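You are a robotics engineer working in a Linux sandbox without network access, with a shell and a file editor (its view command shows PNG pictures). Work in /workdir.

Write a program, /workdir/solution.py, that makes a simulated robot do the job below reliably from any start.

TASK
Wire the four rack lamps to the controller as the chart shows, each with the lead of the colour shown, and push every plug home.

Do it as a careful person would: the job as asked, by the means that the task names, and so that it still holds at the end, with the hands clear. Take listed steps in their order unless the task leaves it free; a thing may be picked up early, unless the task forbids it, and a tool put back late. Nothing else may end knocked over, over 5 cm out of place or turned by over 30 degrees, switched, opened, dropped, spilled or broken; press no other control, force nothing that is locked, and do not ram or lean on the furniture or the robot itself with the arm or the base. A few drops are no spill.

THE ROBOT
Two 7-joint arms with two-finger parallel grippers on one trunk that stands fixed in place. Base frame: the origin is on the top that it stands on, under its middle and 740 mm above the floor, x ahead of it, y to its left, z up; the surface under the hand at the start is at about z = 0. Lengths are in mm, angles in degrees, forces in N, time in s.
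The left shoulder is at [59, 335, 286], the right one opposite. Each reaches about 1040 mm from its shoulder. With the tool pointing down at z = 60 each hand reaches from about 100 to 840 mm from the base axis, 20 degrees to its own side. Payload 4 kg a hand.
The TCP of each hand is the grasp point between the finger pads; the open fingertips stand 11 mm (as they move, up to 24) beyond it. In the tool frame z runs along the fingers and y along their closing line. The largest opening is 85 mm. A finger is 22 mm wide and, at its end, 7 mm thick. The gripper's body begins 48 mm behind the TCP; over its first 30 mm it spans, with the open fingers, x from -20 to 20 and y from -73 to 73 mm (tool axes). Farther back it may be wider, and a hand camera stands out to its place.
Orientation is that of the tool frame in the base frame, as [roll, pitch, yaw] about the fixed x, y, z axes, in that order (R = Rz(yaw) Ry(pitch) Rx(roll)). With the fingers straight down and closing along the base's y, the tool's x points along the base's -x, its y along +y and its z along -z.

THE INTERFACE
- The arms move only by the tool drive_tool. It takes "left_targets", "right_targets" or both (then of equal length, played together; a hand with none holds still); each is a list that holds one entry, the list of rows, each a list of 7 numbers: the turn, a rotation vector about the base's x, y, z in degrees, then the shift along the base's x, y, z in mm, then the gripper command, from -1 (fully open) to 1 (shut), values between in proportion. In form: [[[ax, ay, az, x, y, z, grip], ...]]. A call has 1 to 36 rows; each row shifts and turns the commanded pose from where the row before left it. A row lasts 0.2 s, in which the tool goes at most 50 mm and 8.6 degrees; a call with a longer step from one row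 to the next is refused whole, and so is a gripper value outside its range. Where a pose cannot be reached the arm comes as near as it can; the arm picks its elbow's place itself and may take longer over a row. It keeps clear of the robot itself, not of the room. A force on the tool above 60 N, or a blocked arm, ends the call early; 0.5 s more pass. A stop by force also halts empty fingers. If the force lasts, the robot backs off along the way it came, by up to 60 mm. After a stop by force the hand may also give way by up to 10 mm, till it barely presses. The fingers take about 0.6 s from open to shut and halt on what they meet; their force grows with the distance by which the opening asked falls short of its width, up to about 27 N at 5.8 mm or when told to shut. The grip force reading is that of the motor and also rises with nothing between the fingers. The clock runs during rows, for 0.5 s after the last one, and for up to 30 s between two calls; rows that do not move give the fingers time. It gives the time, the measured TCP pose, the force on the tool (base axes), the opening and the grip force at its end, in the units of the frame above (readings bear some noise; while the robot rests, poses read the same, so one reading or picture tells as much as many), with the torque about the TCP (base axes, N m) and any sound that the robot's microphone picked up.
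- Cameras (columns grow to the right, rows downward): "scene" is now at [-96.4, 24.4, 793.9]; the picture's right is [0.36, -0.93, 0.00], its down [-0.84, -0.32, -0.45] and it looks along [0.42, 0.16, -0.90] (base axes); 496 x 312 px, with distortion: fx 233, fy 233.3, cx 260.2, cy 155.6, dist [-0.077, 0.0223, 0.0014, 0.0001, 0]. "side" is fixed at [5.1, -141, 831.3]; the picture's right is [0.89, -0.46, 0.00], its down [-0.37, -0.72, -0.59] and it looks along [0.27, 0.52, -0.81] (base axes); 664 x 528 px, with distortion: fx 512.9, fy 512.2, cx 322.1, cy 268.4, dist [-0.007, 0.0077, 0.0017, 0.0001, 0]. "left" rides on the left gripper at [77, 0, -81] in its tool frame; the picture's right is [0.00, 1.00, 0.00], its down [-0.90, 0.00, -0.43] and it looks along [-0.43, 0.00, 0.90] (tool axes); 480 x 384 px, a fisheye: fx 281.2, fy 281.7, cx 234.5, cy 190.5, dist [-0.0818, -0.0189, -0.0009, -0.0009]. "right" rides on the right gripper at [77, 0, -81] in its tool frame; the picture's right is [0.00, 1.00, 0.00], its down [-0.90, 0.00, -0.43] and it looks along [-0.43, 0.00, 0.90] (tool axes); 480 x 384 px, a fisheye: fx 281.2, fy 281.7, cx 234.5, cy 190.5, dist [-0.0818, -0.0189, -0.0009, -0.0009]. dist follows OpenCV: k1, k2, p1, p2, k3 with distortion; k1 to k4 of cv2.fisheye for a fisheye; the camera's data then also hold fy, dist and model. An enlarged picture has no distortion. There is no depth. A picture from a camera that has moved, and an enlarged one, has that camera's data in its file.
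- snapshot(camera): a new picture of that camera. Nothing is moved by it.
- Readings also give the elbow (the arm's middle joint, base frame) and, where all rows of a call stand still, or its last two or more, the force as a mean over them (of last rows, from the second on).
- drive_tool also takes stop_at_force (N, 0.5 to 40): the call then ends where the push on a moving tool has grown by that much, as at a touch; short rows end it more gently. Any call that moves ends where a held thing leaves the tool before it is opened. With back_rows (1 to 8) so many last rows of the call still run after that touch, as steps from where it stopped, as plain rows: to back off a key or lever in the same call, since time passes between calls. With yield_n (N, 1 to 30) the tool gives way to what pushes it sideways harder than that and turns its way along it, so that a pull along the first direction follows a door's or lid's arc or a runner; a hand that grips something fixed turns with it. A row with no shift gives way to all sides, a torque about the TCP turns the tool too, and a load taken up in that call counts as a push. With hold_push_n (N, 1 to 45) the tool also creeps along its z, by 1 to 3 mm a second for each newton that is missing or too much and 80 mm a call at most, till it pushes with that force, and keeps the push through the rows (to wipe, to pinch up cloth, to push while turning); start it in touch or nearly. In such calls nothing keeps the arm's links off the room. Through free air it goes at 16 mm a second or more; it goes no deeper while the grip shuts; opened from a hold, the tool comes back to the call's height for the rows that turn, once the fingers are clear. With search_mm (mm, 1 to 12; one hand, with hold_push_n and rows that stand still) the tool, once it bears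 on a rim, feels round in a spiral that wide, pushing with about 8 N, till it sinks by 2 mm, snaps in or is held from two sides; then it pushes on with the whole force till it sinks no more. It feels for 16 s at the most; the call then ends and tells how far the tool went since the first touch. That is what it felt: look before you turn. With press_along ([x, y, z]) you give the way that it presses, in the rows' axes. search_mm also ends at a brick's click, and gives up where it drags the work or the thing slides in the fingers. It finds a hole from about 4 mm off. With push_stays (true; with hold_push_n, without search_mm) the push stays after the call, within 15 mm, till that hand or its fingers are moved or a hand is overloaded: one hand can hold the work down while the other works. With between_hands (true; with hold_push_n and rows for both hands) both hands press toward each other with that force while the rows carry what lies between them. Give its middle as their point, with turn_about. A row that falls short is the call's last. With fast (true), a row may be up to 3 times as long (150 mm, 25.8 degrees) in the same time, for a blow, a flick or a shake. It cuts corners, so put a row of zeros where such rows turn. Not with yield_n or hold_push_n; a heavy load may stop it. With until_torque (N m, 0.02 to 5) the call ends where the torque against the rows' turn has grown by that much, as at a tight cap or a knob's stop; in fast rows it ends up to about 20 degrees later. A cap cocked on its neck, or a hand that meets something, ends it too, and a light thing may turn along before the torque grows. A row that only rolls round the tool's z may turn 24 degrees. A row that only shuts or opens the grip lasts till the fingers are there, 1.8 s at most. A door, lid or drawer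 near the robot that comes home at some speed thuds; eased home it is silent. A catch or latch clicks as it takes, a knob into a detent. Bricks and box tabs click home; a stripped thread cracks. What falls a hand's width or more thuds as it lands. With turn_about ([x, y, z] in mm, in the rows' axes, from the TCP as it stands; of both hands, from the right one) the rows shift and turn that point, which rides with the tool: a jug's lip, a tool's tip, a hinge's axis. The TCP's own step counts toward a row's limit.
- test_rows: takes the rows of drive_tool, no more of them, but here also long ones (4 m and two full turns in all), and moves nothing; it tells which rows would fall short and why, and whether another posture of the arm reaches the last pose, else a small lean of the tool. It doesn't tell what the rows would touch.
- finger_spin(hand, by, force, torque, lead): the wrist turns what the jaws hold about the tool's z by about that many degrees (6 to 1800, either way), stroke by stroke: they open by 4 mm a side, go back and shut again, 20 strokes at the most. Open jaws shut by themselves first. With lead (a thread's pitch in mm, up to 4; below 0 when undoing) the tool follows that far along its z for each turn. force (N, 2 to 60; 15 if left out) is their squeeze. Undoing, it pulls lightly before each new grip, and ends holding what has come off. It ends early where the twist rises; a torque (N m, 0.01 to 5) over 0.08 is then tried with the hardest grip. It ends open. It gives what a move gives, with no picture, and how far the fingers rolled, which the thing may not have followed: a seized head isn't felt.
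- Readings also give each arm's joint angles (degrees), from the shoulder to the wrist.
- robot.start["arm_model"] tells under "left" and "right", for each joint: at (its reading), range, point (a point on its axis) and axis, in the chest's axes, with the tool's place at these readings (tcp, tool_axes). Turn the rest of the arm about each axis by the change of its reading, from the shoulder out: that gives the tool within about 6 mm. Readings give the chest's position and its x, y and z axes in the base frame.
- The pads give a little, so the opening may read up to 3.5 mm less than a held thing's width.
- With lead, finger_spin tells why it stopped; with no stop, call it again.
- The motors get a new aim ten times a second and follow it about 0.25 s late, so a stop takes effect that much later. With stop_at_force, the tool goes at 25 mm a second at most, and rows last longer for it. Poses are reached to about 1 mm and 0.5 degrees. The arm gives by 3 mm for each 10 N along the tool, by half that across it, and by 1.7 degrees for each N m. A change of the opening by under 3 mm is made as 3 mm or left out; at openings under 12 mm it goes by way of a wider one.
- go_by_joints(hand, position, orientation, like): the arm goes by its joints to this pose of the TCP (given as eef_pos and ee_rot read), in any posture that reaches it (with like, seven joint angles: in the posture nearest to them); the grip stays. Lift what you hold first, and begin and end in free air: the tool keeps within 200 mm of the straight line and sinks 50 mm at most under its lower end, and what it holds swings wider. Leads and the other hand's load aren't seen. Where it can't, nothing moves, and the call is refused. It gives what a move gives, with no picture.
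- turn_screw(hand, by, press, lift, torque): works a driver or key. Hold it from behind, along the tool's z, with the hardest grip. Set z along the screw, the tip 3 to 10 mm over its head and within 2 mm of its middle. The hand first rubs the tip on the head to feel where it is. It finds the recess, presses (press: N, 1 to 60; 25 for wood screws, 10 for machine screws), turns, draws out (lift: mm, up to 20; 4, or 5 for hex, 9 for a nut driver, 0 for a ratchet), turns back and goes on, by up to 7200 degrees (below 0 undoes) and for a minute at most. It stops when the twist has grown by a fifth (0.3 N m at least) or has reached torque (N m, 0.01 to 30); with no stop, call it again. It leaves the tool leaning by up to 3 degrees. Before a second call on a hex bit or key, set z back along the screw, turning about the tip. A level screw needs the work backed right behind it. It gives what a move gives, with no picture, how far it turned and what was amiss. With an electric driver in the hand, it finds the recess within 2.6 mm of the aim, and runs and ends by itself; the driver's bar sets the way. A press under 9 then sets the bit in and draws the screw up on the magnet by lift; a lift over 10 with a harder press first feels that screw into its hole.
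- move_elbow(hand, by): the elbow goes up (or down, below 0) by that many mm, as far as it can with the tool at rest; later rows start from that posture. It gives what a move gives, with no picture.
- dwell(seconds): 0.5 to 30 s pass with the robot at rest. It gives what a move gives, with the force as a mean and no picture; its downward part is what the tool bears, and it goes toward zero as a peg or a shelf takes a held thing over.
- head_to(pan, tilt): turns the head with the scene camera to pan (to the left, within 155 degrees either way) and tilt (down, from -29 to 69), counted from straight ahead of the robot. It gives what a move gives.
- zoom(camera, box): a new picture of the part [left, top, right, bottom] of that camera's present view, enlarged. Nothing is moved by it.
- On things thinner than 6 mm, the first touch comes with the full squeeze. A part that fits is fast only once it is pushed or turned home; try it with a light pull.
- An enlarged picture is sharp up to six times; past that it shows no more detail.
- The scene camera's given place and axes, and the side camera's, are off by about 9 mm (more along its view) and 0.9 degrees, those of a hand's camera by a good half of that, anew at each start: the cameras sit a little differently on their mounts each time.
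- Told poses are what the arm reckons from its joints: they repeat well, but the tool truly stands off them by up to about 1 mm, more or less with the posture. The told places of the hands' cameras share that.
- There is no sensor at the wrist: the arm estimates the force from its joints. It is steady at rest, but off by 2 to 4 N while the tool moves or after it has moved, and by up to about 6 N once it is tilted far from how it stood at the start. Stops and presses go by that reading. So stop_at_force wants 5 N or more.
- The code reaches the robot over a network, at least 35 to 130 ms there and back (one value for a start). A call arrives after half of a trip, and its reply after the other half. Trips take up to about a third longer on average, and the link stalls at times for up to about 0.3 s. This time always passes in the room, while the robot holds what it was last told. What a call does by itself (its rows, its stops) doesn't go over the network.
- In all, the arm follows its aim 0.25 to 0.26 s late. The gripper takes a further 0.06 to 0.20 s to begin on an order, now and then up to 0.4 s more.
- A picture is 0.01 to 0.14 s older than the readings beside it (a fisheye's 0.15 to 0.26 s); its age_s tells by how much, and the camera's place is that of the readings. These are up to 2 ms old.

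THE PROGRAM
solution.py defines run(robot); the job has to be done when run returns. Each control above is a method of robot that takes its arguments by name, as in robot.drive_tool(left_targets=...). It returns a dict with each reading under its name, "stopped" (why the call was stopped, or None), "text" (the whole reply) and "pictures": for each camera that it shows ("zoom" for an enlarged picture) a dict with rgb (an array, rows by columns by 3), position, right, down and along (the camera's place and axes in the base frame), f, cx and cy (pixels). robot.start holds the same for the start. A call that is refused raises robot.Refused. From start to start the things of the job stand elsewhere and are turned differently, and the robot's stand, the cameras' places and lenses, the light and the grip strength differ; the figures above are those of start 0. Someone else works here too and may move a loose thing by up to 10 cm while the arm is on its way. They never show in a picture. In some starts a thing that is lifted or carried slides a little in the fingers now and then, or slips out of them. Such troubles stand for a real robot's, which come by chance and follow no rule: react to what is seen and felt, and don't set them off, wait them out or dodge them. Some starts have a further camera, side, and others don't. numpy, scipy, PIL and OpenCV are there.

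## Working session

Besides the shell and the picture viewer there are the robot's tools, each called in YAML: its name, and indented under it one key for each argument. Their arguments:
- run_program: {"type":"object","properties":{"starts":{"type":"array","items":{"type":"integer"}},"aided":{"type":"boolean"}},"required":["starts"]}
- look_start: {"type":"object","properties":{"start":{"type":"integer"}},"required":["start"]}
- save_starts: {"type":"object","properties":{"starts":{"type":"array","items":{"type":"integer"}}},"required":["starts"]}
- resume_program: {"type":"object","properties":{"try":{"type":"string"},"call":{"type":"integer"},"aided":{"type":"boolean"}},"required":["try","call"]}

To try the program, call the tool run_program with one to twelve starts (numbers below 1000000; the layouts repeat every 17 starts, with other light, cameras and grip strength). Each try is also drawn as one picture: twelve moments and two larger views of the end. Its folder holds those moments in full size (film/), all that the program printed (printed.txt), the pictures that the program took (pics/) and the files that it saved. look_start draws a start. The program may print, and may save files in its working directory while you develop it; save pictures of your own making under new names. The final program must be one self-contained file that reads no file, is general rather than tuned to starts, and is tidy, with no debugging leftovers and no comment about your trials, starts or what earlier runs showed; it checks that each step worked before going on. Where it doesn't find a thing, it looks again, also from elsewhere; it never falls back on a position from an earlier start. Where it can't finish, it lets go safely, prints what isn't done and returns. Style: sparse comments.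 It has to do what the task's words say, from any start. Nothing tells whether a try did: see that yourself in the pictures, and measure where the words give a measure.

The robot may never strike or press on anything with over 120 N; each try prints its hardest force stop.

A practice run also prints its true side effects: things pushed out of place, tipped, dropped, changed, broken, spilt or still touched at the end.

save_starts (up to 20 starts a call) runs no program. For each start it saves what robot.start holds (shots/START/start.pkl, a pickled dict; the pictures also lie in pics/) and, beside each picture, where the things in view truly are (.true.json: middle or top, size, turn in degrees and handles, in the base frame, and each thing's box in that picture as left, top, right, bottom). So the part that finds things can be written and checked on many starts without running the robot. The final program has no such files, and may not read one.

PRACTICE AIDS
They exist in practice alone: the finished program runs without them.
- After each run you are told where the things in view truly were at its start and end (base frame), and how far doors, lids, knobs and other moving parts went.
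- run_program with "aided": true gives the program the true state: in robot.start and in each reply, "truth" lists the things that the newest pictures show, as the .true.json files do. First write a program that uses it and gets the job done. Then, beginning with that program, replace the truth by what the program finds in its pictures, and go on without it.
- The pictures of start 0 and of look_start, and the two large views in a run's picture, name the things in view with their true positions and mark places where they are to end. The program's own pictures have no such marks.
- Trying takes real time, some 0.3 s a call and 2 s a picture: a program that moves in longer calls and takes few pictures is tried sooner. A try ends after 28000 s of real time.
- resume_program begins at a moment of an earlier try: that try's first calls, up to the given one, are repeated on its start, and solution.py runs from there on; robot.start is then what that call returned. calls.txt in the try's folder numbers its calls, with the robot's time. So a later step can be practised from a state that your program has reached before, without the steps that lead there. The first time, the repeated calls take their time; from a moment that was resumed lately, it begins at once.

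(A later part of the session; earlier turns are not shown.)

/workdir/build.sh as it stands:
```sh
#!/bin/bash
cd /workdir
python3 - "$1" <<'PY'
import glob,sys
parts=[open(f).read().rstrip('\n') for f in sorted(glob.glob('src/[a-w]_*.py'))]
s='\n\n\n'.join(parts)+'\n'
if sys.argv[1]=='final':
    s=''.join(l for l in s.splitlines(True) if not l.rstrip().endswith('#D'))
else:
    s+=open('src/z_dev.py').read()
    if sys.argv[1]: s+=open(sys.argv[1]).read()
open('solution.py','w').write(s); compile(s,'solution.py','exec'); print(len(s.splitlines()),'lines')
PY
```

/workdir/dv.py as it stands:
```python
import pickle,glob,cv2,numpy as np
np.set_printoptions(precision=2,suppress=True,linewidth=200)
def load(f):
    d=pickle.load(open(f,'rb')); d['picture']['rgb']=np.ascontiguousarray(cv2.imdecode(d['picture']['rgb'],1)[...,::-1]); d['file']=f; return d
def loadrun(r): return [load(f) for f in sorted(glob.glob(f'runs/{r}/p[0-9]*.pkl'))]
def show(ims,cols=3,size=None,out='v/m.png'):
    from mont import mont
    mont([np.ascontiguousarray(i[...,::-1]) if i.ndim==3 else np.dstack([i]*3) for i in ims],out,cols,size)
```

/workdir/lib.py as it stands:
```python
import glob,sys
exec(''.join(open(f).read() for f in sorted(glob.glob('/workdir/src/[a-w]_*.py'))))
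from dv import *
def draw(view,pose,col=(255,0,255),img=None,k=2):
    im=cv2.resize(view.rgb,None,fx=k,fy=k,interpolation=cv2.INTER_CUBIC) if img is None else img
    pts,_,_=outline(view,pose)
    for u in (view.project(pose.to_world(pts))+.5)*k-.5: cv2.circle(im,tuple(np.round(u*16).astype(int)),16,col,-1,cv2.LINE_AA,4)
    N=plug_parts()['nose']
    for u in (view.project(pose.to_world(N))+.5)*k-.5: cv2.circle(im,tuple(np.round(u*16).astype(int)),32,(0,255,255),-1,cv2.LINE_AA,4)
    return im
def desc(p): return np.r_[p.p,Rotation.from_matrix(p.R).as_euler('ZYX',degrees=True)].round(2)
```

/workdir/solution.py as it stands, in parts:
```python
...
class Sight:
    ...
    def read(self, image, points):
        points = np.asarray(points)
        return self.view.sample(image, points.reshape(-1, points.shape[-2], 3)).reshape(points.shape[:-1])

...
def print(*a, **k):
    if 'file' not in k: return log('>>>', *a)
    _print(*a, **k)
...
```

```bash
cd /workdir && ls runs/022_start21 | grep -v "^p[0-9]" ; ls runs/022_start21/film | head -20; cat src/c_rack.py
```

```text
calls.txt
film
film.png
log.txt
pics
printed.txt
solution.py
00_0s.png
01_46s.png
02_80s.png
03_133s.png
04_207s.png
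05_295s.png
06_413s.png
07_576s.png
08_830s.png
09_979s.png
10_1148s.png
11_1290s.png
# ---------------------------------------------------------------- lamps, controller and chart

def find_domes(view):
    hsv = cv2.cvtColor(view.rgb, cv2.COLOR_RGB2HSV_FULL).astype(float)
    mask = (hsv[..., 0] > 12) & (hsv[..., 0] < 32) & (hsv[..., 1] > 130) & (hsv[..., 2] > 90)
    mask = cv2.morphologyEx(mask.astype(np.uint8), cv2.MORPH_CLOSE, np.ones((3, 3)))
    k = max(3, int(view.focal[0] / 850 * 14) | 1)
    mask = cv2.morphologyEx(mask, cv2.MORPH_OPEN, cv2.getStructuringElement(cv2.MORPH_ELLIPSE, (k, k)))
    _, _, stats, centres = cv2.connectedComponentsWithStats(mask)
    found = []
    for stat, centre in zip(stats[1:], centres[1:]):
        p = view.at_height(centre, DOME_HEIGHT)
        area = stat[4] * (view.pose.to_local(p)[2] / view.focal[0]) ** 2
        if 500 < area < 2600 and 300 < p[0] < 600:
            found.append(p)
    return found


def face_picture(view, pose, half_width, low, high, scale):
    """Upright grey picture of the face that holds a socket, and the places of its pixels."""
    y, z = np.meshgrid(np.arange(half_width, -half_width - 0.01, -1 / scale), np.arange(high, low - 0.01, -1 / scale))
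    points = pose.to_world(np.dstack([0 * y, y, z]))
    return view.sample(view.rgb.mean(axis=2, dtype=np.float32), points), points


def match_sockets(view, pose, framed, count, reach):
    """Pixels of the best-matching sockets near the pose, with their scores."""
    y, z = np.meshgrid(np.linspace(-10, 10, 81), np.linspace(-7.5, 7.5, 61))
    outside = np.maximum(np.abs(y) - MOUTH[0] / 2, np.abs(z) - MOUTH[1] / 2)
    pattern = np.exp(-((outside - 0.35) / 0.7) ** 2) if framed else np.clip(outside + 0.5, 0, 1)
    face, points = face_picture(view, pose, reach[0] + 10, -reach[1] - 7.5, reach[1] + 7.5, 4)
    score = cv2.matchTemplate(cv2.GaussianBlur(face, (0, 0), 1), pattern.astype(np.float32), cv2.TM_CCOEFF_NORMED)
    points = points[30:-30, 40:-40]
    score[~view.sees(points, 10 * view.focal[0] / np.linalg.norm(pose.p - view.pose.p))] = 0
    pixels, scores = [], []
    for _ in range(count):
        row, column = np.unravel_index(score.argmax(), score.shape)
        pixels.append(view.project(points[row, column]))
        scores.append(float(score[row, column]))
        score[max(row - 80, 0):row + 80, max(column - 80, 0):column + 80] = 0
    return np.array(pixels), np.array(scores)


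def peak_place(profile):
    k = int(np.clip(np.argmax(profile), 1, len(profile) - 2))
    a, b, c = profile[k - 1:k + 2]
    return k + np.clip((a - c) / min(2 * (a - 2 * b + c), -1e-9), -1, 1)


def centre_socket(view, pose, pixel):
    """The pixel of the middle of a socket's mouth, from its four edges."""
    pose = Pose(view.at_height(pixel, pose.p[2]), pose.R)
    face, _ = face_picture(view, pose, 10, -10, 10, 10)
    offsets = []
    for profile, half in ((face[70:131].mean(axis=0), MOUTH[0] / 2), (face[:, 50:151].mean(axis=1), MOUTH[1] / 2)):
        edge, slope = round(half * 10), np.gradient(ndimage.gaussian_filter1d(profile, 1.5))
        offsets.append((peak_place(-slope[88 - edge:113 - edge]) + peak_place(slope[88 + edge:113 + edge]) - 24) / 20)
    return view.project(pose.to_world([0, -offsets[0], -offsets[1]]))


def sight_socket(view, pose, framed, reach=(8, 10)):
    pixels, scores = match_sockets(view, pose, framed, 1, reach)
    return centre_socket(view, pose, pixels[0]) if scores[0] > 0.6 else None


def discover_sockets(view, guess, framed, count, width):
    """Places of a box's sockets from left to right, given its place only roughly."""
    tries = [match_sockets(view, guess.shifted(guess.R[:, 0] * depth), framed, count, (width, 45))
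             for depth in (-36, -24, -12, 0, 12, 24, 36)]
    pixels, scores = max(tries, key=lambda t: t[1].sum())
    places = view.at_height(pixels, SOCKET_HEIGHT)
    if scores.min() < 0.6 or np.ptp(guess.to_local(places)[:, 0]) > 25:
        return None
    return places[np.argsort(-guess.to_local(places)[:, 1])]


def glyph(patch, light, after_word=False):
    """The light or dark number in a grey patch, cut out and brought to one size."""
    patch = patch if light else -patch
    low, high = np.percentile(patch, [35, 95])
    ink = np.clip((patch - low) / max(high - low, 1e-3), 0, 1).astype(np.float32)
    _, labels, stats, _ = cv2.connectedComponentsWithStats((ink > 0.5).astype(np.uint8))
    height, width = ink.shape
    letters = [k for k, (x, y, w, h, area) in enumerate(stats) if k and h > 0.3 * height and w > 0.35 * h
               and area > 0.15 * h * h and 0 < x < width - w and 0 < y < height - h]
    if not letters:
        return None
    mask = np.isin(labels, letters)
    columns = np.flatnonzero(mask.any(axis=0))
    if after_word and len(columns) > 1:
        columns = columns[np.diff(columns).argmax() + 1:]
    rows = np.flatnonzero(mask[:, columns[0]:].any(axis=1))
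    word = cv2.resize(ink[rows[0]:rows[-1] + 1, columns[0]:columns[-1] + 1], (40, 32), interpolation=cv2.INTER_AREA)
    word = cv2.GaussianBlur(word, (0, 0), 1.5)
    return unit((word - word.mean()).ravel())


def read_number(view, pose, framed):
    """The number over a socket, as a glyph."""
    return glyph(face_picture(view, pose, 14 if framed else 24, 9, 41, 5)[0], framed)


def find_bars(view, bench):
    """The ends of the chart's coloured bars: left and right pixel for each colour."""
    bars = {}
    light = cv2.dilate(view.rgb.min(axis=2), np.ones((5, 5)))
    for name, share in colour_shares(view.rgb, bench).items():
        _, labels, stats, _ = cv2.connectedComponentsWithStats((share > 0.5).astype(np.uint8))
        best = 0
        for k in np.flatnonzero(stats[1:, 4] > view.focal[0] ** 2 / 3000) + 1:
            pixels = np.argwhere(labels == k)[:, ::-1].astype(float)
            spreads, ways = np.linalg.eigh(np.cov(pixels.T))
            way, (width, length) = ways[:, 1] * np.sign(ways[0, 1]), np.sqrt(12 * spreads)
            middle = pixels.mean(axis=0)
            beside = np.round(middle + np.outer([-1.3, 1.3], ways[:, 0]) * width).astype(int)
            beside = np.clip(beside, 0, view.size - 1)
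            paper = light[beside[:, 1], beside[:, 0]].min() > 0.6 * np.percentile(light, 95)
            if paper and way[0] > 0.6 and length > 4 * width and len(pixels) > max(best, 0.8 * width * length):
                best, bars[name] = len(pixels), middle + np.outer([-0.5, 0.5], way) * length
    return bars


def read_chart(view, bench):
    """For each colour, the glyphs of the port's and the rack's number."""
    bars = find_bars(view, bench)
    if len(bars) < len(COLOURS):
        return None
    order = sorted(bars, key=lambda name: bars[name][:, 1].mean())
    grid = np.array([[(x, 100 * row) for x in (0, 300)] for row in range(len(order))], float)
    mapping, _ = cv2.findHomography(grid.reshape(-1, 2), np.vstack([bars[name] for name in order]))
    grey, rows = view.rgb.mean(axis=2, dtype=np.float32), {}
    for row, name in enumerate(order):
        words = []
        for left, right, light in ((-225, 0, True), (305, 580, False)):
            x, y = np.meshgrid(np.arange(left, right, 0.7), np.arange(-31, 31, 0.7) + 100 * row)
            uv = cv2.perspectiveTransform(np.dstack([x, y]), mapping).astype(np.float32)
            words.append(glyph(cv2.remap(grey, uv[..., 0], uv[..., 1], cv2.INTER_CUBIC), light, True))
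        rows[name] = words
    return rows


def pair_up(wanted, present):
    """For each wanted glyph the index of the present one that it is, or None if that is in doubt."""
    if any(g is None for g in (*wanted, *present)):
        return None
    likeness = np.array(wanted) @ np.array(present).T
    orders = sorted(itertools.permutations(range(len(present))), key=lambda o: -np.trace(likeness[:, o]))
    best, second = (np.diag(likeness[:, o]) for o in orders[:2])
    return orders[0] if best.min() > 0.5 and best.sum() - second.sum() > 0.04 else None
```

```bash
cd /workdir && cat t29.py t25.py; for r in 21 26 29; do echo "=========== $r"; grep -E "^(PLUGS|LEAD|PLAN|>>>)|locate|zoom (left|right)" runs/022_start$r/log.txt | awk '/^PLUGS/{n++} {print n-1": "$0}' | cut -c1-190 | grep -A12 -B12 -E "cannot be|not where" | head -70; done
```

```text
from t13 import *
ims=[]
for a in sys.argv[1:]:
    run,ks=a.split(':'); T,yc=tops(run)
    for k in eval('list(%s)'%ks):
        im=ortho(run,T[k][0],yc,1.5); cv2.putText(im,f'{run[4:]} {k} #{T[k][0][0]} {T[k][1]}',(5,300),0,.55,(255,255,255),1); ims.append(im)
show(ims,3 if len(ims)>8 else 2)
from lib import *
run=sys.argv[1]; ims=[]
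for n in map(int,sys.argv[2:]):
    d=load(f'runs/{run}/p{n:03d}.pkl'); im=d['picture']['rgb'].copy(); cv2.putText(im,str(n),(5,15),0,.5,(255,255,255),1); ims.append(im)
show(ims,3)
=========== 21
5: PLAN yellow hoist left cost 17.6 3.8 behind 270 held [-0. -0. 25.] open 20 [259. 487.  26.  45.  15. 180.] [297. -69. 370.  45. -15.  -0.]
6: PLUGS [('y', 306, -38, -80, 0.95), ('y', 262, -43, -96, 0.93), ('g', 334, 181, -88, 0.72), ('g', 376, 184, -88, 0.72)]
6: LEAD yellow 2
6: PLAN yellow lamp 3 from the left right cost 5.9 0.0 behind 0 held [-5.  0. 22.] open 31 [263. -34.  28.  84.  12. 180.] 
6:       #218 zoom right (480, 480) 666
6:   locate yellow [259.6 -41.9   8.2 -92.2   0.4  -0.5] 0.94 1.0
6:   locate yellow [303.  -37.1   7.8 -78.2  -0.5  -0.5] 0.96 1.0
6: PLAN yellow lamp 3 from the left right cost 2.3 0.0 behind 0 held [-5.  0. 21.] open 31 [260. -33.  27.  88.  12. 180.] 
6:       #226 zoom right (480, 480) 838
6:       #237 zoom right (480, 480) 984
7: PLUGS [('y', 378, -94, -40, 0.87), ('g', 334, 181, -88, 0.72), ('g', 376, 184, -88, 0.71)]
7: LEAD yellow 1
7: >>> Trying again: the yellow lead cannot be taken anywhere.
8: PLUGS [('y', 378, -94, -40, 0.87), ('g', 334, 181, -88, 0.73), ('g', 376, 184, -88, 0.71)]
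8: LEAD yellow 2
8: >>> Trying again: the yellow lead cannot be taken anywhere.
9: PLUGS [('y', 378, -94, -40, 0.87), ('g', 334, 181, -88, 0.73), ('g', 376, 184, -88, 0.71)]
9: LEAD yellow 3
9: >>> Trying again: the yellow lead cannot be taken anywhere.
10: PLUGS [('y', 378, -94, -40, 0.87), ('g', 334, 181, -88, 0.73), ('g', 376, 184, -88, 0.71)]
10: LEAD yellow 4
10: PLAN yellow move left cost 14.5 2.0 behind 98 held [ 0.  0. 22.] open 20 [ 327.  -98.   24.  176.    0. -180.] [ 230. -113.    4.    6.    0.    0.]
10:       #258 zoom left (480, 480) 631
10: PLAN yellow move left cost 9.6 2.0 behind 98 held [ 0.  0. 22.] open 20 [ 327.  -96.   24.  172.    0. -180.] [ 230. -113.    4.    6.    0.    0.]
10: >>> Trying again: the lead caught on something.
11: PLUGS [('y', 392, -93, -32, 0.8), ('g', 334, 180, -88, 0.72), ('g', 376, 184, -88, 0.72)]
11: LEAD yellow 5
11: >>> Trying again: the yellow lead cannot be taken anywhere.
12: PLUGS [('y', 392, -93, -32, 0.8), ('g', 334, 181, -88, 0.73), ('g', 376, 184, -88, 0.71)]
12: LEAD yellow 6
12: >>> Trying again: the yellow lead cannot be taken anywhere.
13: PLUGS [('y', 392, -92, -24, 0.8), ('g', 334, 181, -88, 0.72), ('g', 376, 184, -88, 0.72)]
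13: LEAD yellow 7
13:       #295 zoom left (480, 480) 904
13:       #298 zoom left (480, 480) 906
13:       #301 zoom left (480, 480) 906
13:       #304 zoom left (480, 480) 905
13:       #308 zoom left (480, 480) 912
14: PLUGS [('y', 302, -211, -16, 0.95), ('y', 395, -97, -16, 0.93), ('g', 334, 181, -88, 0.73), ('g', 376, 184, -88, 0.72)]
14: LEAD yellow 1
14: PLAN yellow hoist right cost 18.0 3.4 behind 279 held [-0.  0. 25.] open 20 [110. -13.  26.  45.  15. 180.] [ 287. -148.  361.    5.  -15.   -0.]
14:       #316 zoom right (480, 480) 659
14: PLAN yellow hoist right cost 13.6 3.4 behind 279 held [ 0.  0. 25.] open 20 [110. -12.  26.  41.  15. 180.] [ 287. -148.  361.    1.  -15.   -0.]
=========== 26
11: PLUGS [('g', 292, -162, -64, 0.96), ('g', 354, -169, -24, 0.94)]
11: LEAD green 3
11: PLAN green port 4 from the left left cost 15.5 4.2 behind 0 held [-5.  0. 24.] open 24 [ 347. -166.   30.  156.    6.  180.] 
11:       #324 zoom left (480, 480) 721
11:   locate green [ 350.5 -167.4    6.5  -24.6    0.9   -0.1] 0.95 1.0
11: PLAN green port 4 from the left left cost 7.6 1.1 behind 0 held [-0.  0. 21.] open 24 [ 346. -166.   28.  155.   12.  180.] 
11:       #332 zoom left (480, 480) 876
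11:       #345 zoom left (480, 480) 1014
12: PLUGS [('g', 278, -146, -56, 0.96)]
12: LEAD green 1
12: PLAN green move right cost 15.3 2.0 behind 98 held [ 0.  0. 22.] open 20 [ 252.  -55.   24.   84.    0. -180.] [198. -38.   4. -54.   0.   0.]
12:       #354 zoom right (480, 480) 603
12: >>> Trying again: the green lead is not where it was.
13: PLUGS [('g', 278, -146, -56, 0.96)]
13: LEAD green 2
13: PLAN green move left cost 19.9 3.1 behind 122 held [ 0.  0. 25.] open 20 [ 254.  -38.   26. -100.   15. -180.] [198. -38.   4. -54.   0.   0.]
13:       #362 zoom left (480, 480) 693
13: >>> Trying again: the green lead is not where it was.
14: PLUGS [('g', 278, -146, -56, 0.96)]
14: LEAD green 3
14: PLAN green move right cost 22.7 2.0 behind 98 held [ 0.  0. 22.] open 20 [ 252.  -55.   24.   84.    0. -180.] [182. -22.   4. -52.   0.   0.]
14:       #370 zoom right (480, 480) 599
14: >>> Trying again: the green lead cannot be taken anywhere.
15: PLUGS [('g', 278, -146, -56, 0.96)]
15: LEAD green 4
15: PLAN green move left cost 28.2 3.6 behind 122 held [ 0. -0. 25.] open 20 [ 255.  -38.   26. -100.   15. -180.] [198. -38.   4. -54.   0.   0.]
15:       #378 zoom left (480, 480) 697
15: >>> Trying again: the green lead is not where it was.
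16: PLUGS [('g', 278, -146, -56, 0.96)]
16: LEAD green 5
16: PLAN green move right cost 29.9 2.0 behind 98 held [ 0.  0. 22.] open 20 [ 252.  -55.   24.   84.    0. -180.] [182. -22.   4. -52.   0.   0.]
16:       #386 zoom right (480, 480) 600
16: >>> Trying again: the green lead is not where it was.
17: PLUGS [('g', 278, -146, -56, 0.96)]
17: LEAD green 6
17: PLAN green move left cost 35.7 3.4 behind 122 held [ 0.  0. 25.] open 20 [ 255.  -38.   26. -100.   15. -180.] [198. -38.   4. -54.   0.   0.]
17:       #394 zoom left (480, 480) 697
17: PLAN green move left cost 31.5 3.1 behind 98 held [ 0.  0. 25.] open 20 [ 244.  -60.   26.  -92.   15. -180.] [182. -22.   4. -52.   0.   0.]
17:       #396 zoom left (480, 480) 696
17: >>> Trying again: the green lead cannot be taken anywhere.
18: PLUGS [('g', 278, -146, -56, 0.96)]
18: LEAD green 7
18:       #415 zoom left (480, 480) 1013
18:       #418 zoom left (480, 480) 1011
18:       #421 zoom left (480, 480) 1010
18:       #424 zoom left (480, 480) 1011
18:       #427 zoom left (480, 480) 1012
18:       #430 zoom left (480, 480) 1013
18:       #434 zoom left (480, 480) 1025
19: PLUGS [('g', 334, 136, 24, 0.95), ('g', 270, -134, -48, 0.94)]
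19: LEAD green 1
19: PLAN green hoist right cost 30.9 3.1 behind 244 held [ 0.  0. 25.] open 20 [ 98.  32.  26.   4.  15. 180.] [ 319. -248.  396.  -56.  -15.    0.]
=========== 29
10:       #321 zoom right (480, 480) 671
10:   locate green [ 312.2  -71.1    7.3 -111.5   14.5    1. ] 0.87 0.71
10:   locate green [319.4 -93.6   6.5 -74.   -0.6  -9.6] 0.65 0.22
10: PLAN green lamp 4 from the left right cost 4.4 4.2 behind 0 held [-13.   0.  21.] open 31 [ 319.  -62.   29.   68.   -5. -173.] 
10:       #330 zoom right (480, 480) 755
10:       #345 zoom right (480, 480) 908
11: PLUGS [('g', 404, -280, 104, 0.87)]
11: LEAD green 1
11: PLAN green move right cost 13.4 3.2 behind 0 held [ 0.  0. 22.] open 31 [ 401. -279.   29.  -77.   -5. -173.] [ 310. -261.    9.  104.    0.    0.]
11:       #354 zoom right (480, 480) 653
11:   locate green [ 395.6 -272.5    7.2  123.2   -0.6    0.4] 0.46 0.11
11:   locate green [ 389.2 -272.2    6.4   72.     3.    -2.1] 0.8 0.39
11: >>> Trying again: the green lead is not where it was.
12: PLUGS [('g', 404, -280, 104, 0.87)]
12: LEAD green 2
12: PLAN green move right cost 19.4 3.2 behind 0 held [ 0.  0. 22.] open 31 [ 401. -279.   29.  -77.   -5. -173.] [ 310. -261.    9.  104.    0.    0.]
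12:       #362 zoom right (480, 480) 654
12:   locate green [ 396.1 -272.5    7.6  121.5   -1.3    1.7] 0.46 0.12
12:   locate green [ 389.5 -272.1    6.2   73.     6.    -4.7] 0.8 0.41
12: >>> Trying again: the green lead is not where it was.
13: PLUGS [('g', 404, -280, 104, 0.87)]
13: LEAD green 3
13: PLAN green move right cost 25.4 3.2 behind 0 held [ 0.  0. 22.] open 31 [ 401. -279.   29.  -77.   -5. -173.] [ 310. -261.    9.  104.    0.    0.]
13:       #370 zoom right (480, 480) 653
13:   locate green [ 394.8 -273.9    7.7  115.4   -1.3    1.5] 0.46 0.11
13:   locate green [ 389.1 -272.     5.9   73.8    6.1    0.7] 0.8 0.4
13: PLAN green move right cost 20.5 5.4 behind 98 held [ 0. -0. 27.] open 20 [ 240. -354.   27.   28.   25.  180.] [ 150. -133.    4.  -89.    0.    0.]
13:       #374 zoom right (480, 480) 631
13:   locate green [ 167.6 -416.     7.4 -138.     1.5   -0.1] 0.13 0.06
13:   locate green [ 177.8 -446.8    8.   159.5   -4.    -2. ] 0.27 0.12
13: PLAN green move right cost 14.3 5.2 behind 98 held [ 0.  0. 27.] open 20 [ 235. -349.   27.   28.   25.  180.] [ 150. -133.    4.  -89.    0.    0.]
13: >>> Trying again: the lead caught on something.
14: PLUGS [('g', 407, -279, 104, 0.88)]
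14: LEAD green 4
14: PLAN green move left cost 24.1 5.8 behind 134 held [ 0.  0. 24.] open 11 [ 330. -333.   26. -180.    0. -171.] [ 310. -229.    4.  -28.    0.    0.]
14:       #393 zoom left (480, 480) 658
14: >>> Trying again: the green lead is not where it was.
15: PLUGS [('g', 407, -279, 104, 0.87)]
15: LEAD green 5
15: PLAN green move right cost 27.6 5.4 behind 0 held [ 8.  0. 23.] open 31 [ 400. -276.   30.  -74.    6. -166.] [ 310. -261.    9.  104.    0.    0.]
15:       #402 zoom right (480, 480) 633
15:   locate green [ 398.7 -271.3    6.9  136.9   -2.6    1. ] 0.48 0.2
15:   locate green [ 391.3 -268.8    4.8   55.5    1.1   -2.7] 0.74 0.29
15: >>> Trying again: the green lead is not where it was.
16: PLUGS [('g', 407, -279, 104, 0.88)]
16: LEAD green 6
16: PLAN green move left cost 30.0 5.8 behind 134 held [ 0.  0. 24.] open 11 [ 330. -333.   26. -180.    0. -171.] [ 310. -229.    4.  -28.    0.    0.]
16:       #410 zoom left (480, 480) 660
16: PLAN green move left cost 32.9 5.7 behind 0 held [-0.  0. 24.] open 31 [ 401. -279.   30.  -77.   -5. -166.] [ 310. -261.    9.  104.    0.    0.]
16:       #413 zoom left (480, 480) 661
16:   locate green [ 398.4 -273.6    7.8  118.    -0.3    2.6] 0.41 0.13
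16:   locate green [ 390.5 -273.3    6.4   64.5    1.1   -2.5] 0.78 0.35
16: >>> Trying again: the green lead cannot be taken anywhere.
17: PLUGS [('g', 407, -279, 104, 0.88)]
17: LEAD green 7
17:       #430 zoom right (480, 480) 945
17:       #434 zoom right (480, 480) 945
17:       #437 zoom right (480, 480) 943
17:       #440 zoom right (480, 480) 943
17:       #443 zoom right (480, 480) 945
17:       #446 zoom right (480, 480) 944
17:       #451 zoom left (480, 480) 954
18: PLUGS [('g', 340, -272, 80, 0.93), ('g', 352, -330, 8, 0.91)]
18: LEAD green 1
18: PLAN green lamp 4 from the left right cost 12.1 4.4 behind 0 held [-0.  0. 21.] open 20 [ 350. -333.   28. -173.    6.  173.] 
```

```bash
cd /workdir && python3 t29.py '022_start21:[7,11]' '022_start26:[12]' '022_start29:[10,11,14]' && cp v/m.png v/m1.png && python3 t25.py 022_start26 354 362 370 && cp v/m.png v/m2.png && python3 t25.py 022_start29 354 374 402 && cp v/m.png v/m3.png
```

```text
(no output)
```

View /workdir/v/m1.png

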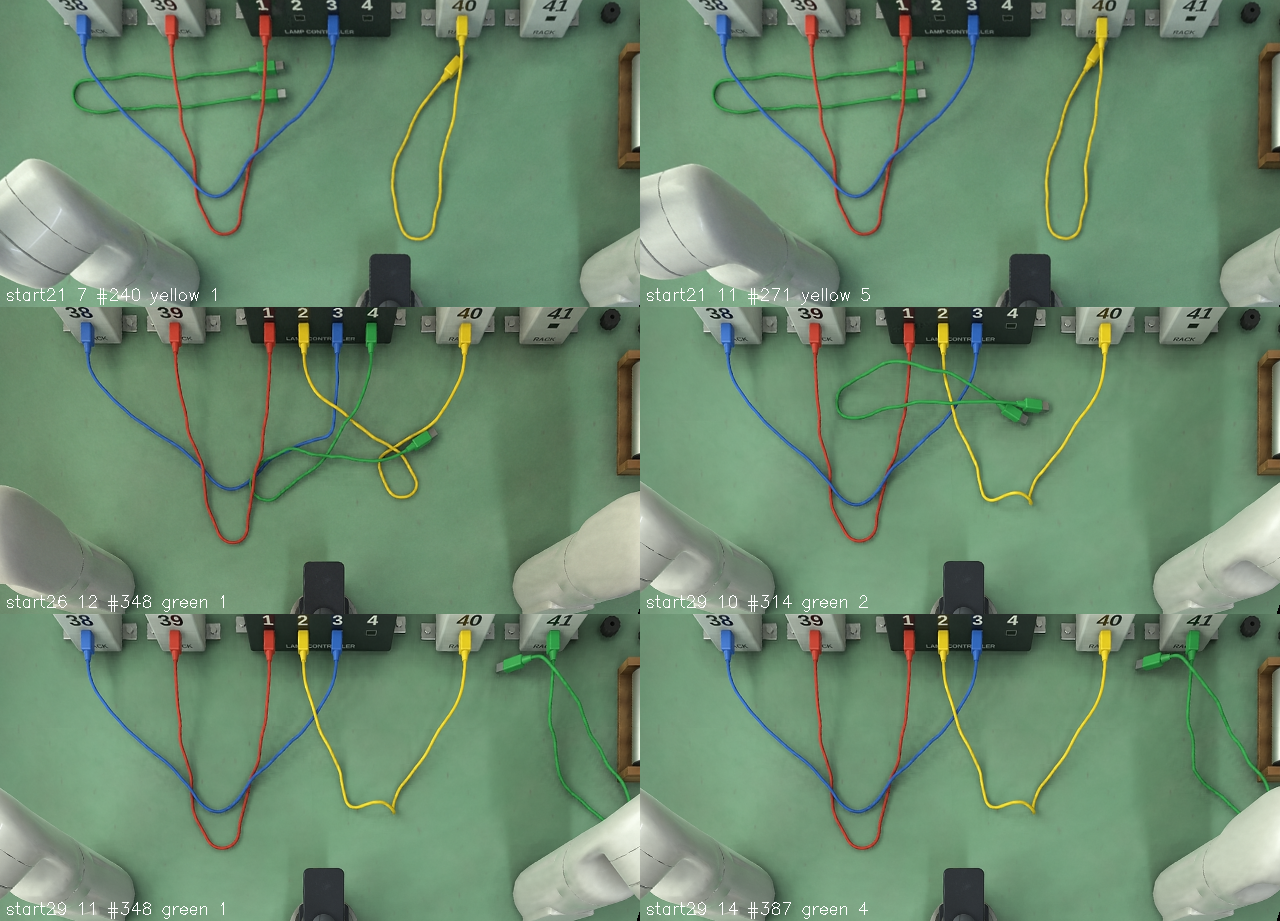

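View /workdir/v/m2.png

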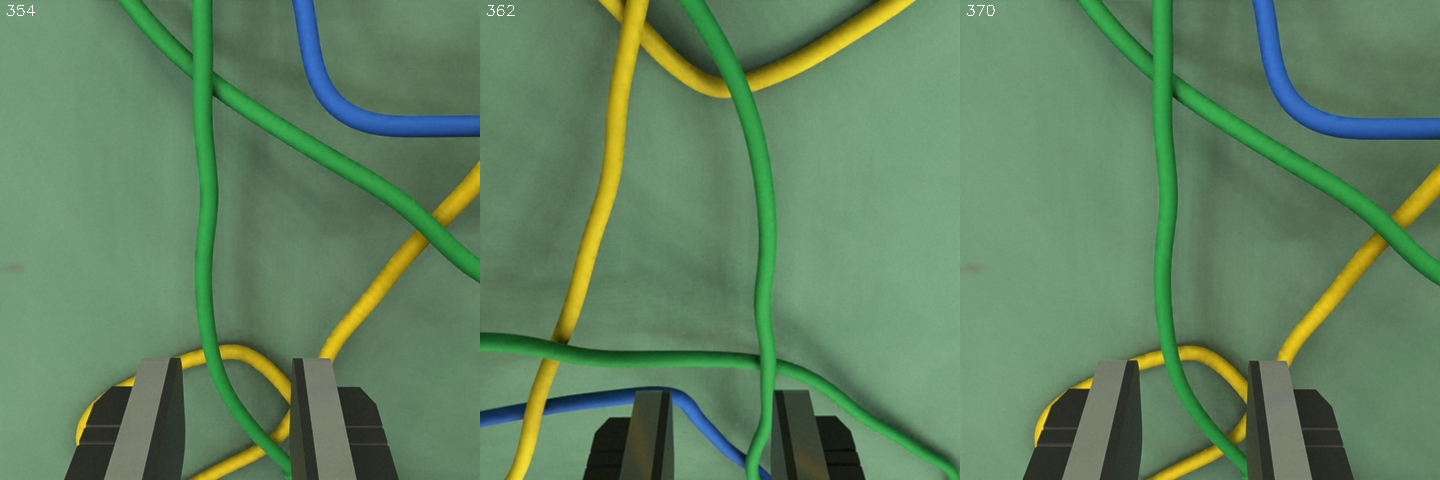

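View /workdir/v/m3.png

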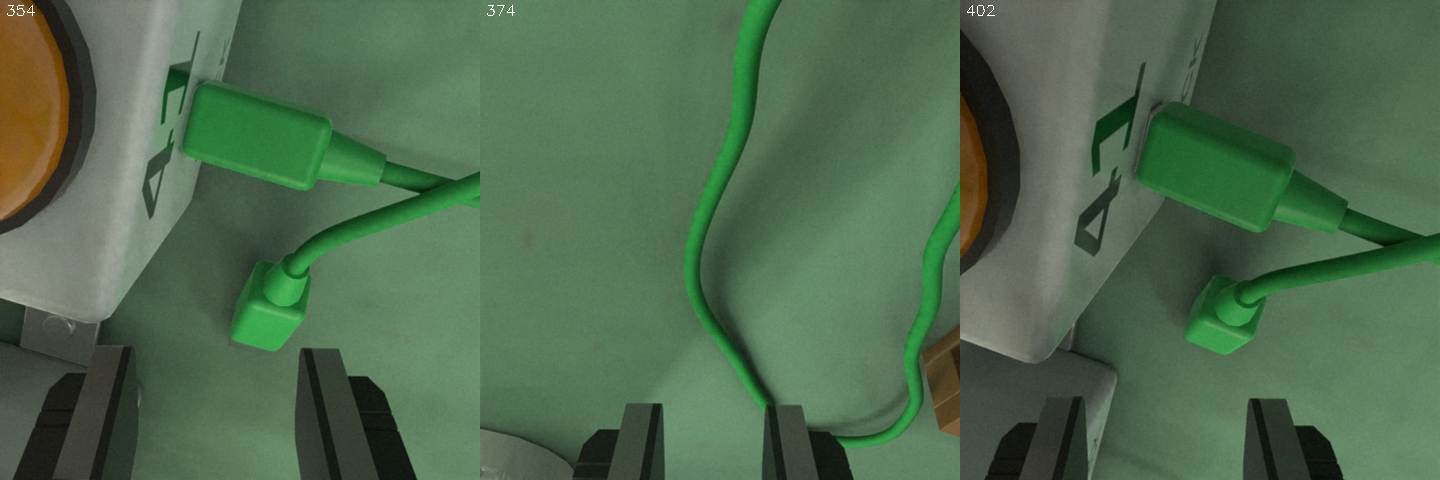

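```bash
cd /workdir && ./build.sh final && cat > lint.py <<'E'
import ast,re,collections
s=open('solution.py').read(); t=ast.parse(s)
words=collections.Counter(re.findall(r'[A-Za-z_]\w*',re.sub(r'""".*?"""|#.*','',s)))
for n in ast.walk(t):
    if isinstance(n,(ast.FunctionDef,ast.ClassDef)) and words[n.name]<2: print('unused def',n.name)
    if isinstance(n,ast.FunctionDef):
        st=collections.Counter(); ld=set()
        for m in ast.walk(n):
            if isinstance(m,ast.Name): (ld.add(m.id) if isinstance(m.ctx,ast.Load) else st.update([m.id]))
        for a in n.args.args:
            if a.arg not in ld and a.arg!='self': print('unused arg',n.name,a.arg)
        for k in st:
            if k not in ld and k!='_': print('unused local',n.name,k)
for n in t.body:
    if isinstance(n,ast.Assign):
        for m in ast.walk(n.targets[0]):
            if isinstance(m,ast.Name) and words[m.id]<2: print('unused const',m.id)
    if isinstance(n,(ast.Import,ast.ImportFrom)):
        for a in n.names:
            if words[a.asname or a.name]<2: print('unused import',a.name)
attrs_st={m.attr for m in ast.walk(t) if isinstance(m,ast.Attribute) and isinstance(m.ctx,ast.Store)}
attrs_ld={m.attr for m in ast.walk(t) if isinstance(m,ast.Attribute) and isinstance(m.ctx,ast.Load)}
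print('attrs never read',attrs_st-attrs_ld)
L=s.splitlines(); print('long',[(i+1,len(l)) for i,l in enumerate(L) if len(l)>120])
F=[n for n in ast.walk(t) if isinstance(n,ast.FunctionDef)]; print(len(F),'functions',sum(bool(ast.get_docstring(f)) for f in F),'docstrings',sum('#' in l for l in L),'comments')
print([l for l in L if re.search(r'\b(log|desc)\(',l)])
E
python3 lint.py; awk 'length>120 {print NR": "$0}' solution.py
```

```text
2161 lines
unused def run
unused def __matmul__
unused def __str__
attrs never read set()
long [(348, 122), (410, 121), (941, 121), (978, 122), (1214, 122), (1483, 127), (1657, 132), (1667, 127), (1703, 130), (1726, 124), (1733, 127), (1738, 125), (1741, 124), (1767, 124), (1785, 128), (1787, 123), (1788, 126), (2051, 122), (2087, 126)]
230 functions 106 docstrings 33 comments
[]
348:             rows = [[*map(float, rotvec(b.R @ a.R.T)), *map(float, b.p - a.p), grip] for a, b in itertools.pairwise(part)]
410:         low, high = (self.drawn_in(targets[0].at_height(max(targets[0].p[2], z))) for z in (TRAVEL_HEIGHT, SWING_HEIGHT))
941:             pose, score = match_plug(self.view, self.shares[colour], self.view.at_height([column, row], BODY[2] / 2), 12)
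978:         scores = self.read(self.shares[colour], places[:, None] + along * ways + across * np.cross(UP, ways)).mean(axis=1)
1214:         start = np.r_[*(arm.mount_error for arm in self.arms), SOCKET_HEIGHT, self.boxes[2].pose.heading, guesses.ravel()]
1483:             parts = [top.hanging_points(colour, s.home.ahead(-TAIL)) for s in self.sockets if s.colour == colour and s.plugged]
1657:             options = [Plan(self.effort(arm, grasp) + 6 * socket.framed * (len(pairs) > 1), plug, arm, grasp, socket.way_in, socket)
1667:         return Pose(np.array([self.room.front - 65, np.clip(y, -60, 230), 230]), axes(0, 0, -45 if arm.side == "left" else 45))
1703:         places = patch(np.arange(nearest, self.room.front - 94, 16.0), self.room.middle + np.arange(-330, 331, 16.0), BODY[2] / 2)
1726:             options += [Plan(cost + more, plug, arm, grasp, goals) for cost, grasp in sorted(costs, key=lambda c: c[0])[:30]
1733:         places, headings = self.open_places(plug.colour, start.heading + np.array([0] if dragged else range(-80, 81, 20)), 150)
1738:         cost = 45 * self.sights[0].crowding(plug.colour, 0.5, places[:, None] + ways[:, None] * np.array([[-25], [0], [20]]))
1741:         cost += 3 * np.max([self.overhang(ends + part * (start.p - ends), 15) for part in np.arange(0.1, 0.9, 0.1)], axis=0)
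1767:             options += [Plan(cost + more, plug, arm, grasp, goals) for cost, grasp in sorted(costs, key=lambda c: c[0])[:16]
1785:         good &= arm.reaches(ends + (HAND_LENGTH + 15) * UP) & arm.reaches(places + 20 * ways + (HAND_LENGTH + height + 15) * UP)
1787:         return [(cost[k], [grasp.upright_at(Pose(places[k] + along * ways[k], axes(start.heading + turns[k])).at_height(z))
1788:                            @ grasp.held for along, z in arc]) for k in cheapest(cost, good, np.hstack([places, ends]), count)]
2051:         """Wiggles the plug in till it snaps, giving way to side forces, and seats it firmly. Tells whether it is home."""
2087:         filled = (sight.read(share, socket.home.to_world(patch(range(-14, 1, 2), range(-6, 7, 2), BODY[2] / 2))) > 0.4).mean()
```

```bash
cd /workdir && cat lib.py | head -40; ls t*.py | tr '\n' ' '; grep -l pair_up t*.py; sed -n 1,45p runs/022_start29/log.txt | cut -c1-110
```

```text
import glob,sys
exec(''.join(open(f).read() for f in sorted(glob.glob('/workdir/src/[a-w]_*.py'))))
from dv import *
def draw(view,pose,col=(255,0,255),img=None,k=2):
    im=cv2.resize(view.rgb,None,fx=k,fy=k,interpolation=cv2.INTER_CUBIC) if img is None else img
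    pts,_,_=outline(view,pose)
    for u in (view.project(pose.to_world(pts))+.5)*k-.5: cv2.circle(im,tuple(np.round(u*16).astype(int)),16,col,-1,cv2.LINE_AA,4)
    N=plug_parts()['nose']
    for u in (view.project(pose.to_world(N))+.5)*k-.5: cv2.circle(im,tuple(np.round(u*16).astype(int)),32,(0,255,255),-1,cv2.LINE_AA,4)
    return im
def desc(p): return np.r_[p.p,Rotation.from_matrix(p.R).as_euler('ZYX',degrees=True)].round(2)
t1.py t10.py t11.py t12.py t13.py t14.py t15.py t16.py t17.py t18.py t19.py t2.py t20.py t21.py t22.py t23.py t24.py t25.py t26.py t27.py t28.py t29.py t3.py t30.py t31.py t32.py t33.py t34.py t35.py t36.py t37.py t38.py t39.py t4.py t40.py t41.py t42.py t5.py t6.py t6b.py t7.py t8.py t9.py tr.py t6.py
      #1 dr r t=3 [460.1, -430.1, 390.6] [-180, 0, 120] F [1.3, -2.3, -1.4] g 85.2 q [-47, 19, -49, 74, 15, 92
  route left [] False [190] 0.9
      #2 dr l t=6 [333.9, 13.2, 175.5] [180, 10, 180] F [0.1, 0.6, -0.6] g 85.2 q [17, 30, -54, 108, 42, 56, 8
      #3 zoom left (480, 480) 370
      #4 dr l t=8 [380.1, 11.2, 119.9] [180, 8, 180] F [0.3, 1.7, -0.6] g 85.2 q [17, 39, -49, 106, 48, 52, 90
      #5 zoom left (480, 480) 343
      #6 dr l t=11 [384.6, -26.6, 134.8] [-180, 5, -135] F [-0.4, 0.3, -1.2] g 85.2 q [27, 40, -39, 93, 34, 60
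      #7 zoom left (480, 480) 467
      #8 dr l t=13 [382.4, -9.0, 105.5] [-180, 30, -160] F [-0.9, 0.6, -1.0] g 85.2 q [46, 40, -29, 108, 62, 5
      #9 zoom left (480, 480) 336
      #10 dr l t=16 [379.0, 24.0, 130.5] [-180, 5, 155] F [-0.4, 0.5, -0.6] g 85.2 q [8, 40, -57, 106, 46, 54,
      #11 zoom left (480, 480) 366
      #12 dr l t=17 [378.7, 24.3, 190.1] [-180, 5, 155] F [-0.5, 1.2, -0.3] g 85.2 q [5, 36, -62, 101, 40, 61,
  route left [] False [190] 1.1
      #13 dr l t=20 [333.7, 212.1, 174.6] [-180, 10, 180] F [-0.3, 1.5, -0.9] g 85.2 q [-32, 14, -69, 130, 30,
      #14 zoom left (480, 480) 827
      #15 dr l t=22 [379.5, 210.0, 119.8] [-180, 8, 180] F [0.0, 0.8, -1.2] g 85.2 q [-17, 27, -53, 127, 45, 3
      #16 zoom left (480, 480) 1110
      #17 dr l t=24 [334.7, 334.1, 174.9] [-180, 10, -180] F [-0.5, 0.8, -1.0] g 85.2 q [-77, 15, -86, 134, 27
      #18 zoom left (480, 480) 827
      #19 dr l t=26 [335.1, 333.0, 190.8] [-180, 10, -180] F [-0.2, 0.6, -1.1] g 85.2 q [-84, 15, -94, 132, 26
  route left [] True [190] 3.0
      #20 go l t=27 [379.6, 334.4, 189.7] [180, 8, 180] F [-0.9, 1.1, -0.9] g 85.2 q [-59, 16, -69, 124, 24, 4
      #21 dr l t=29 [379.5, 334.5, 119.3] [180, 8, 180] F [-0.6, 1.3, -0.1] g 85.2 q [-42, 24, -52, 132, 40, 3
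      #22 zoom left (480, 480) 1107
      #23 dr l t=31 [379.3, 334.7, 189.7] [180, 8, 180] F [-0.6, 0.7, -1.4] g 85.2 q [-59, 16, -69, 124, 24, 4
      #24 dr l t=34 [460.1, 429.2, 390.3] [-180, 0, -90] F [0.7, 1.4, -1.1] g 85.2 q [-46, 18, -46, 75, 13, 92
  route right [] False [190] 1.1
      #25 dr r t=39 [348.8, 5.4, 175.4] [-180, 10, 180] F [-0.8, -1.2, -1.8] g 85.2 q [19, 34, -54, 104, 43, 5
      #26 zoom right (480, 480) 484
      #27 dr r t=40 [379.2, 5.2, 120.2] [-180, 8, 180] F [1.3, -1.6, -1.3] g 85.2 q [19, 41, -50, 104, 48, 54,
      #28 zoom right (480, 480) 342
      #29 dr r t=43 [380.1, 44.3, 135.3] [-180, 5, 135] F [-0.7, -1.2, -1.7] g 85.2 q [29, 42, -40, 90, 34, 62
      #30 zoom right (480, 480) 469
      #31 dr r t=46 [381.3, 20.4, 105.6] [-180, 30, 160] F [-0.1, -0.8, -0.8] g 85.2 q [47, 41, -30, 105, 62, 
      #32 zoom right (480, 480) 332
      #33 dr r t=49 [378.1, -13.3, 130.3] [180, 5, -155] F [0.8, -2.1, -1.3] g 85.2 q [10, 41, -57, 105, 46, 5
      #34 zoom right (480, 480) 371
      #35 dr r t=50 [378.5, -13.8, 191.2] [180, 5, -155] F [-0.3, -0.7, -3.4] g 85.2 q [7, 37, -62, 100, 40, 6
  route right [] False [190] 1.1
      #36 dr r t=52 [333.3, -183.5, 174.7] [-180, 10, -180] F [-0.3, -1.1, -1.4] g 85.2 q [-22, 16, -66, 128, 
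      #37 zoom right (480, 480) 821
      #38 dr r t=55 [379.5, -198.6, 119.9] [180, 8, -180] F [0.3, -2.9, 1.3] g 85.2 q [-15, 28, -53, 127, 46, 
      #39 zoom right (480, 480) 1105
      #40 dr r t=57 [335.2, -303.9, 174.6] [-180, 10, -180] F [0.6, -1.7, -1.9] g 85.2 q [-66, 12, -81, 134, 2
```

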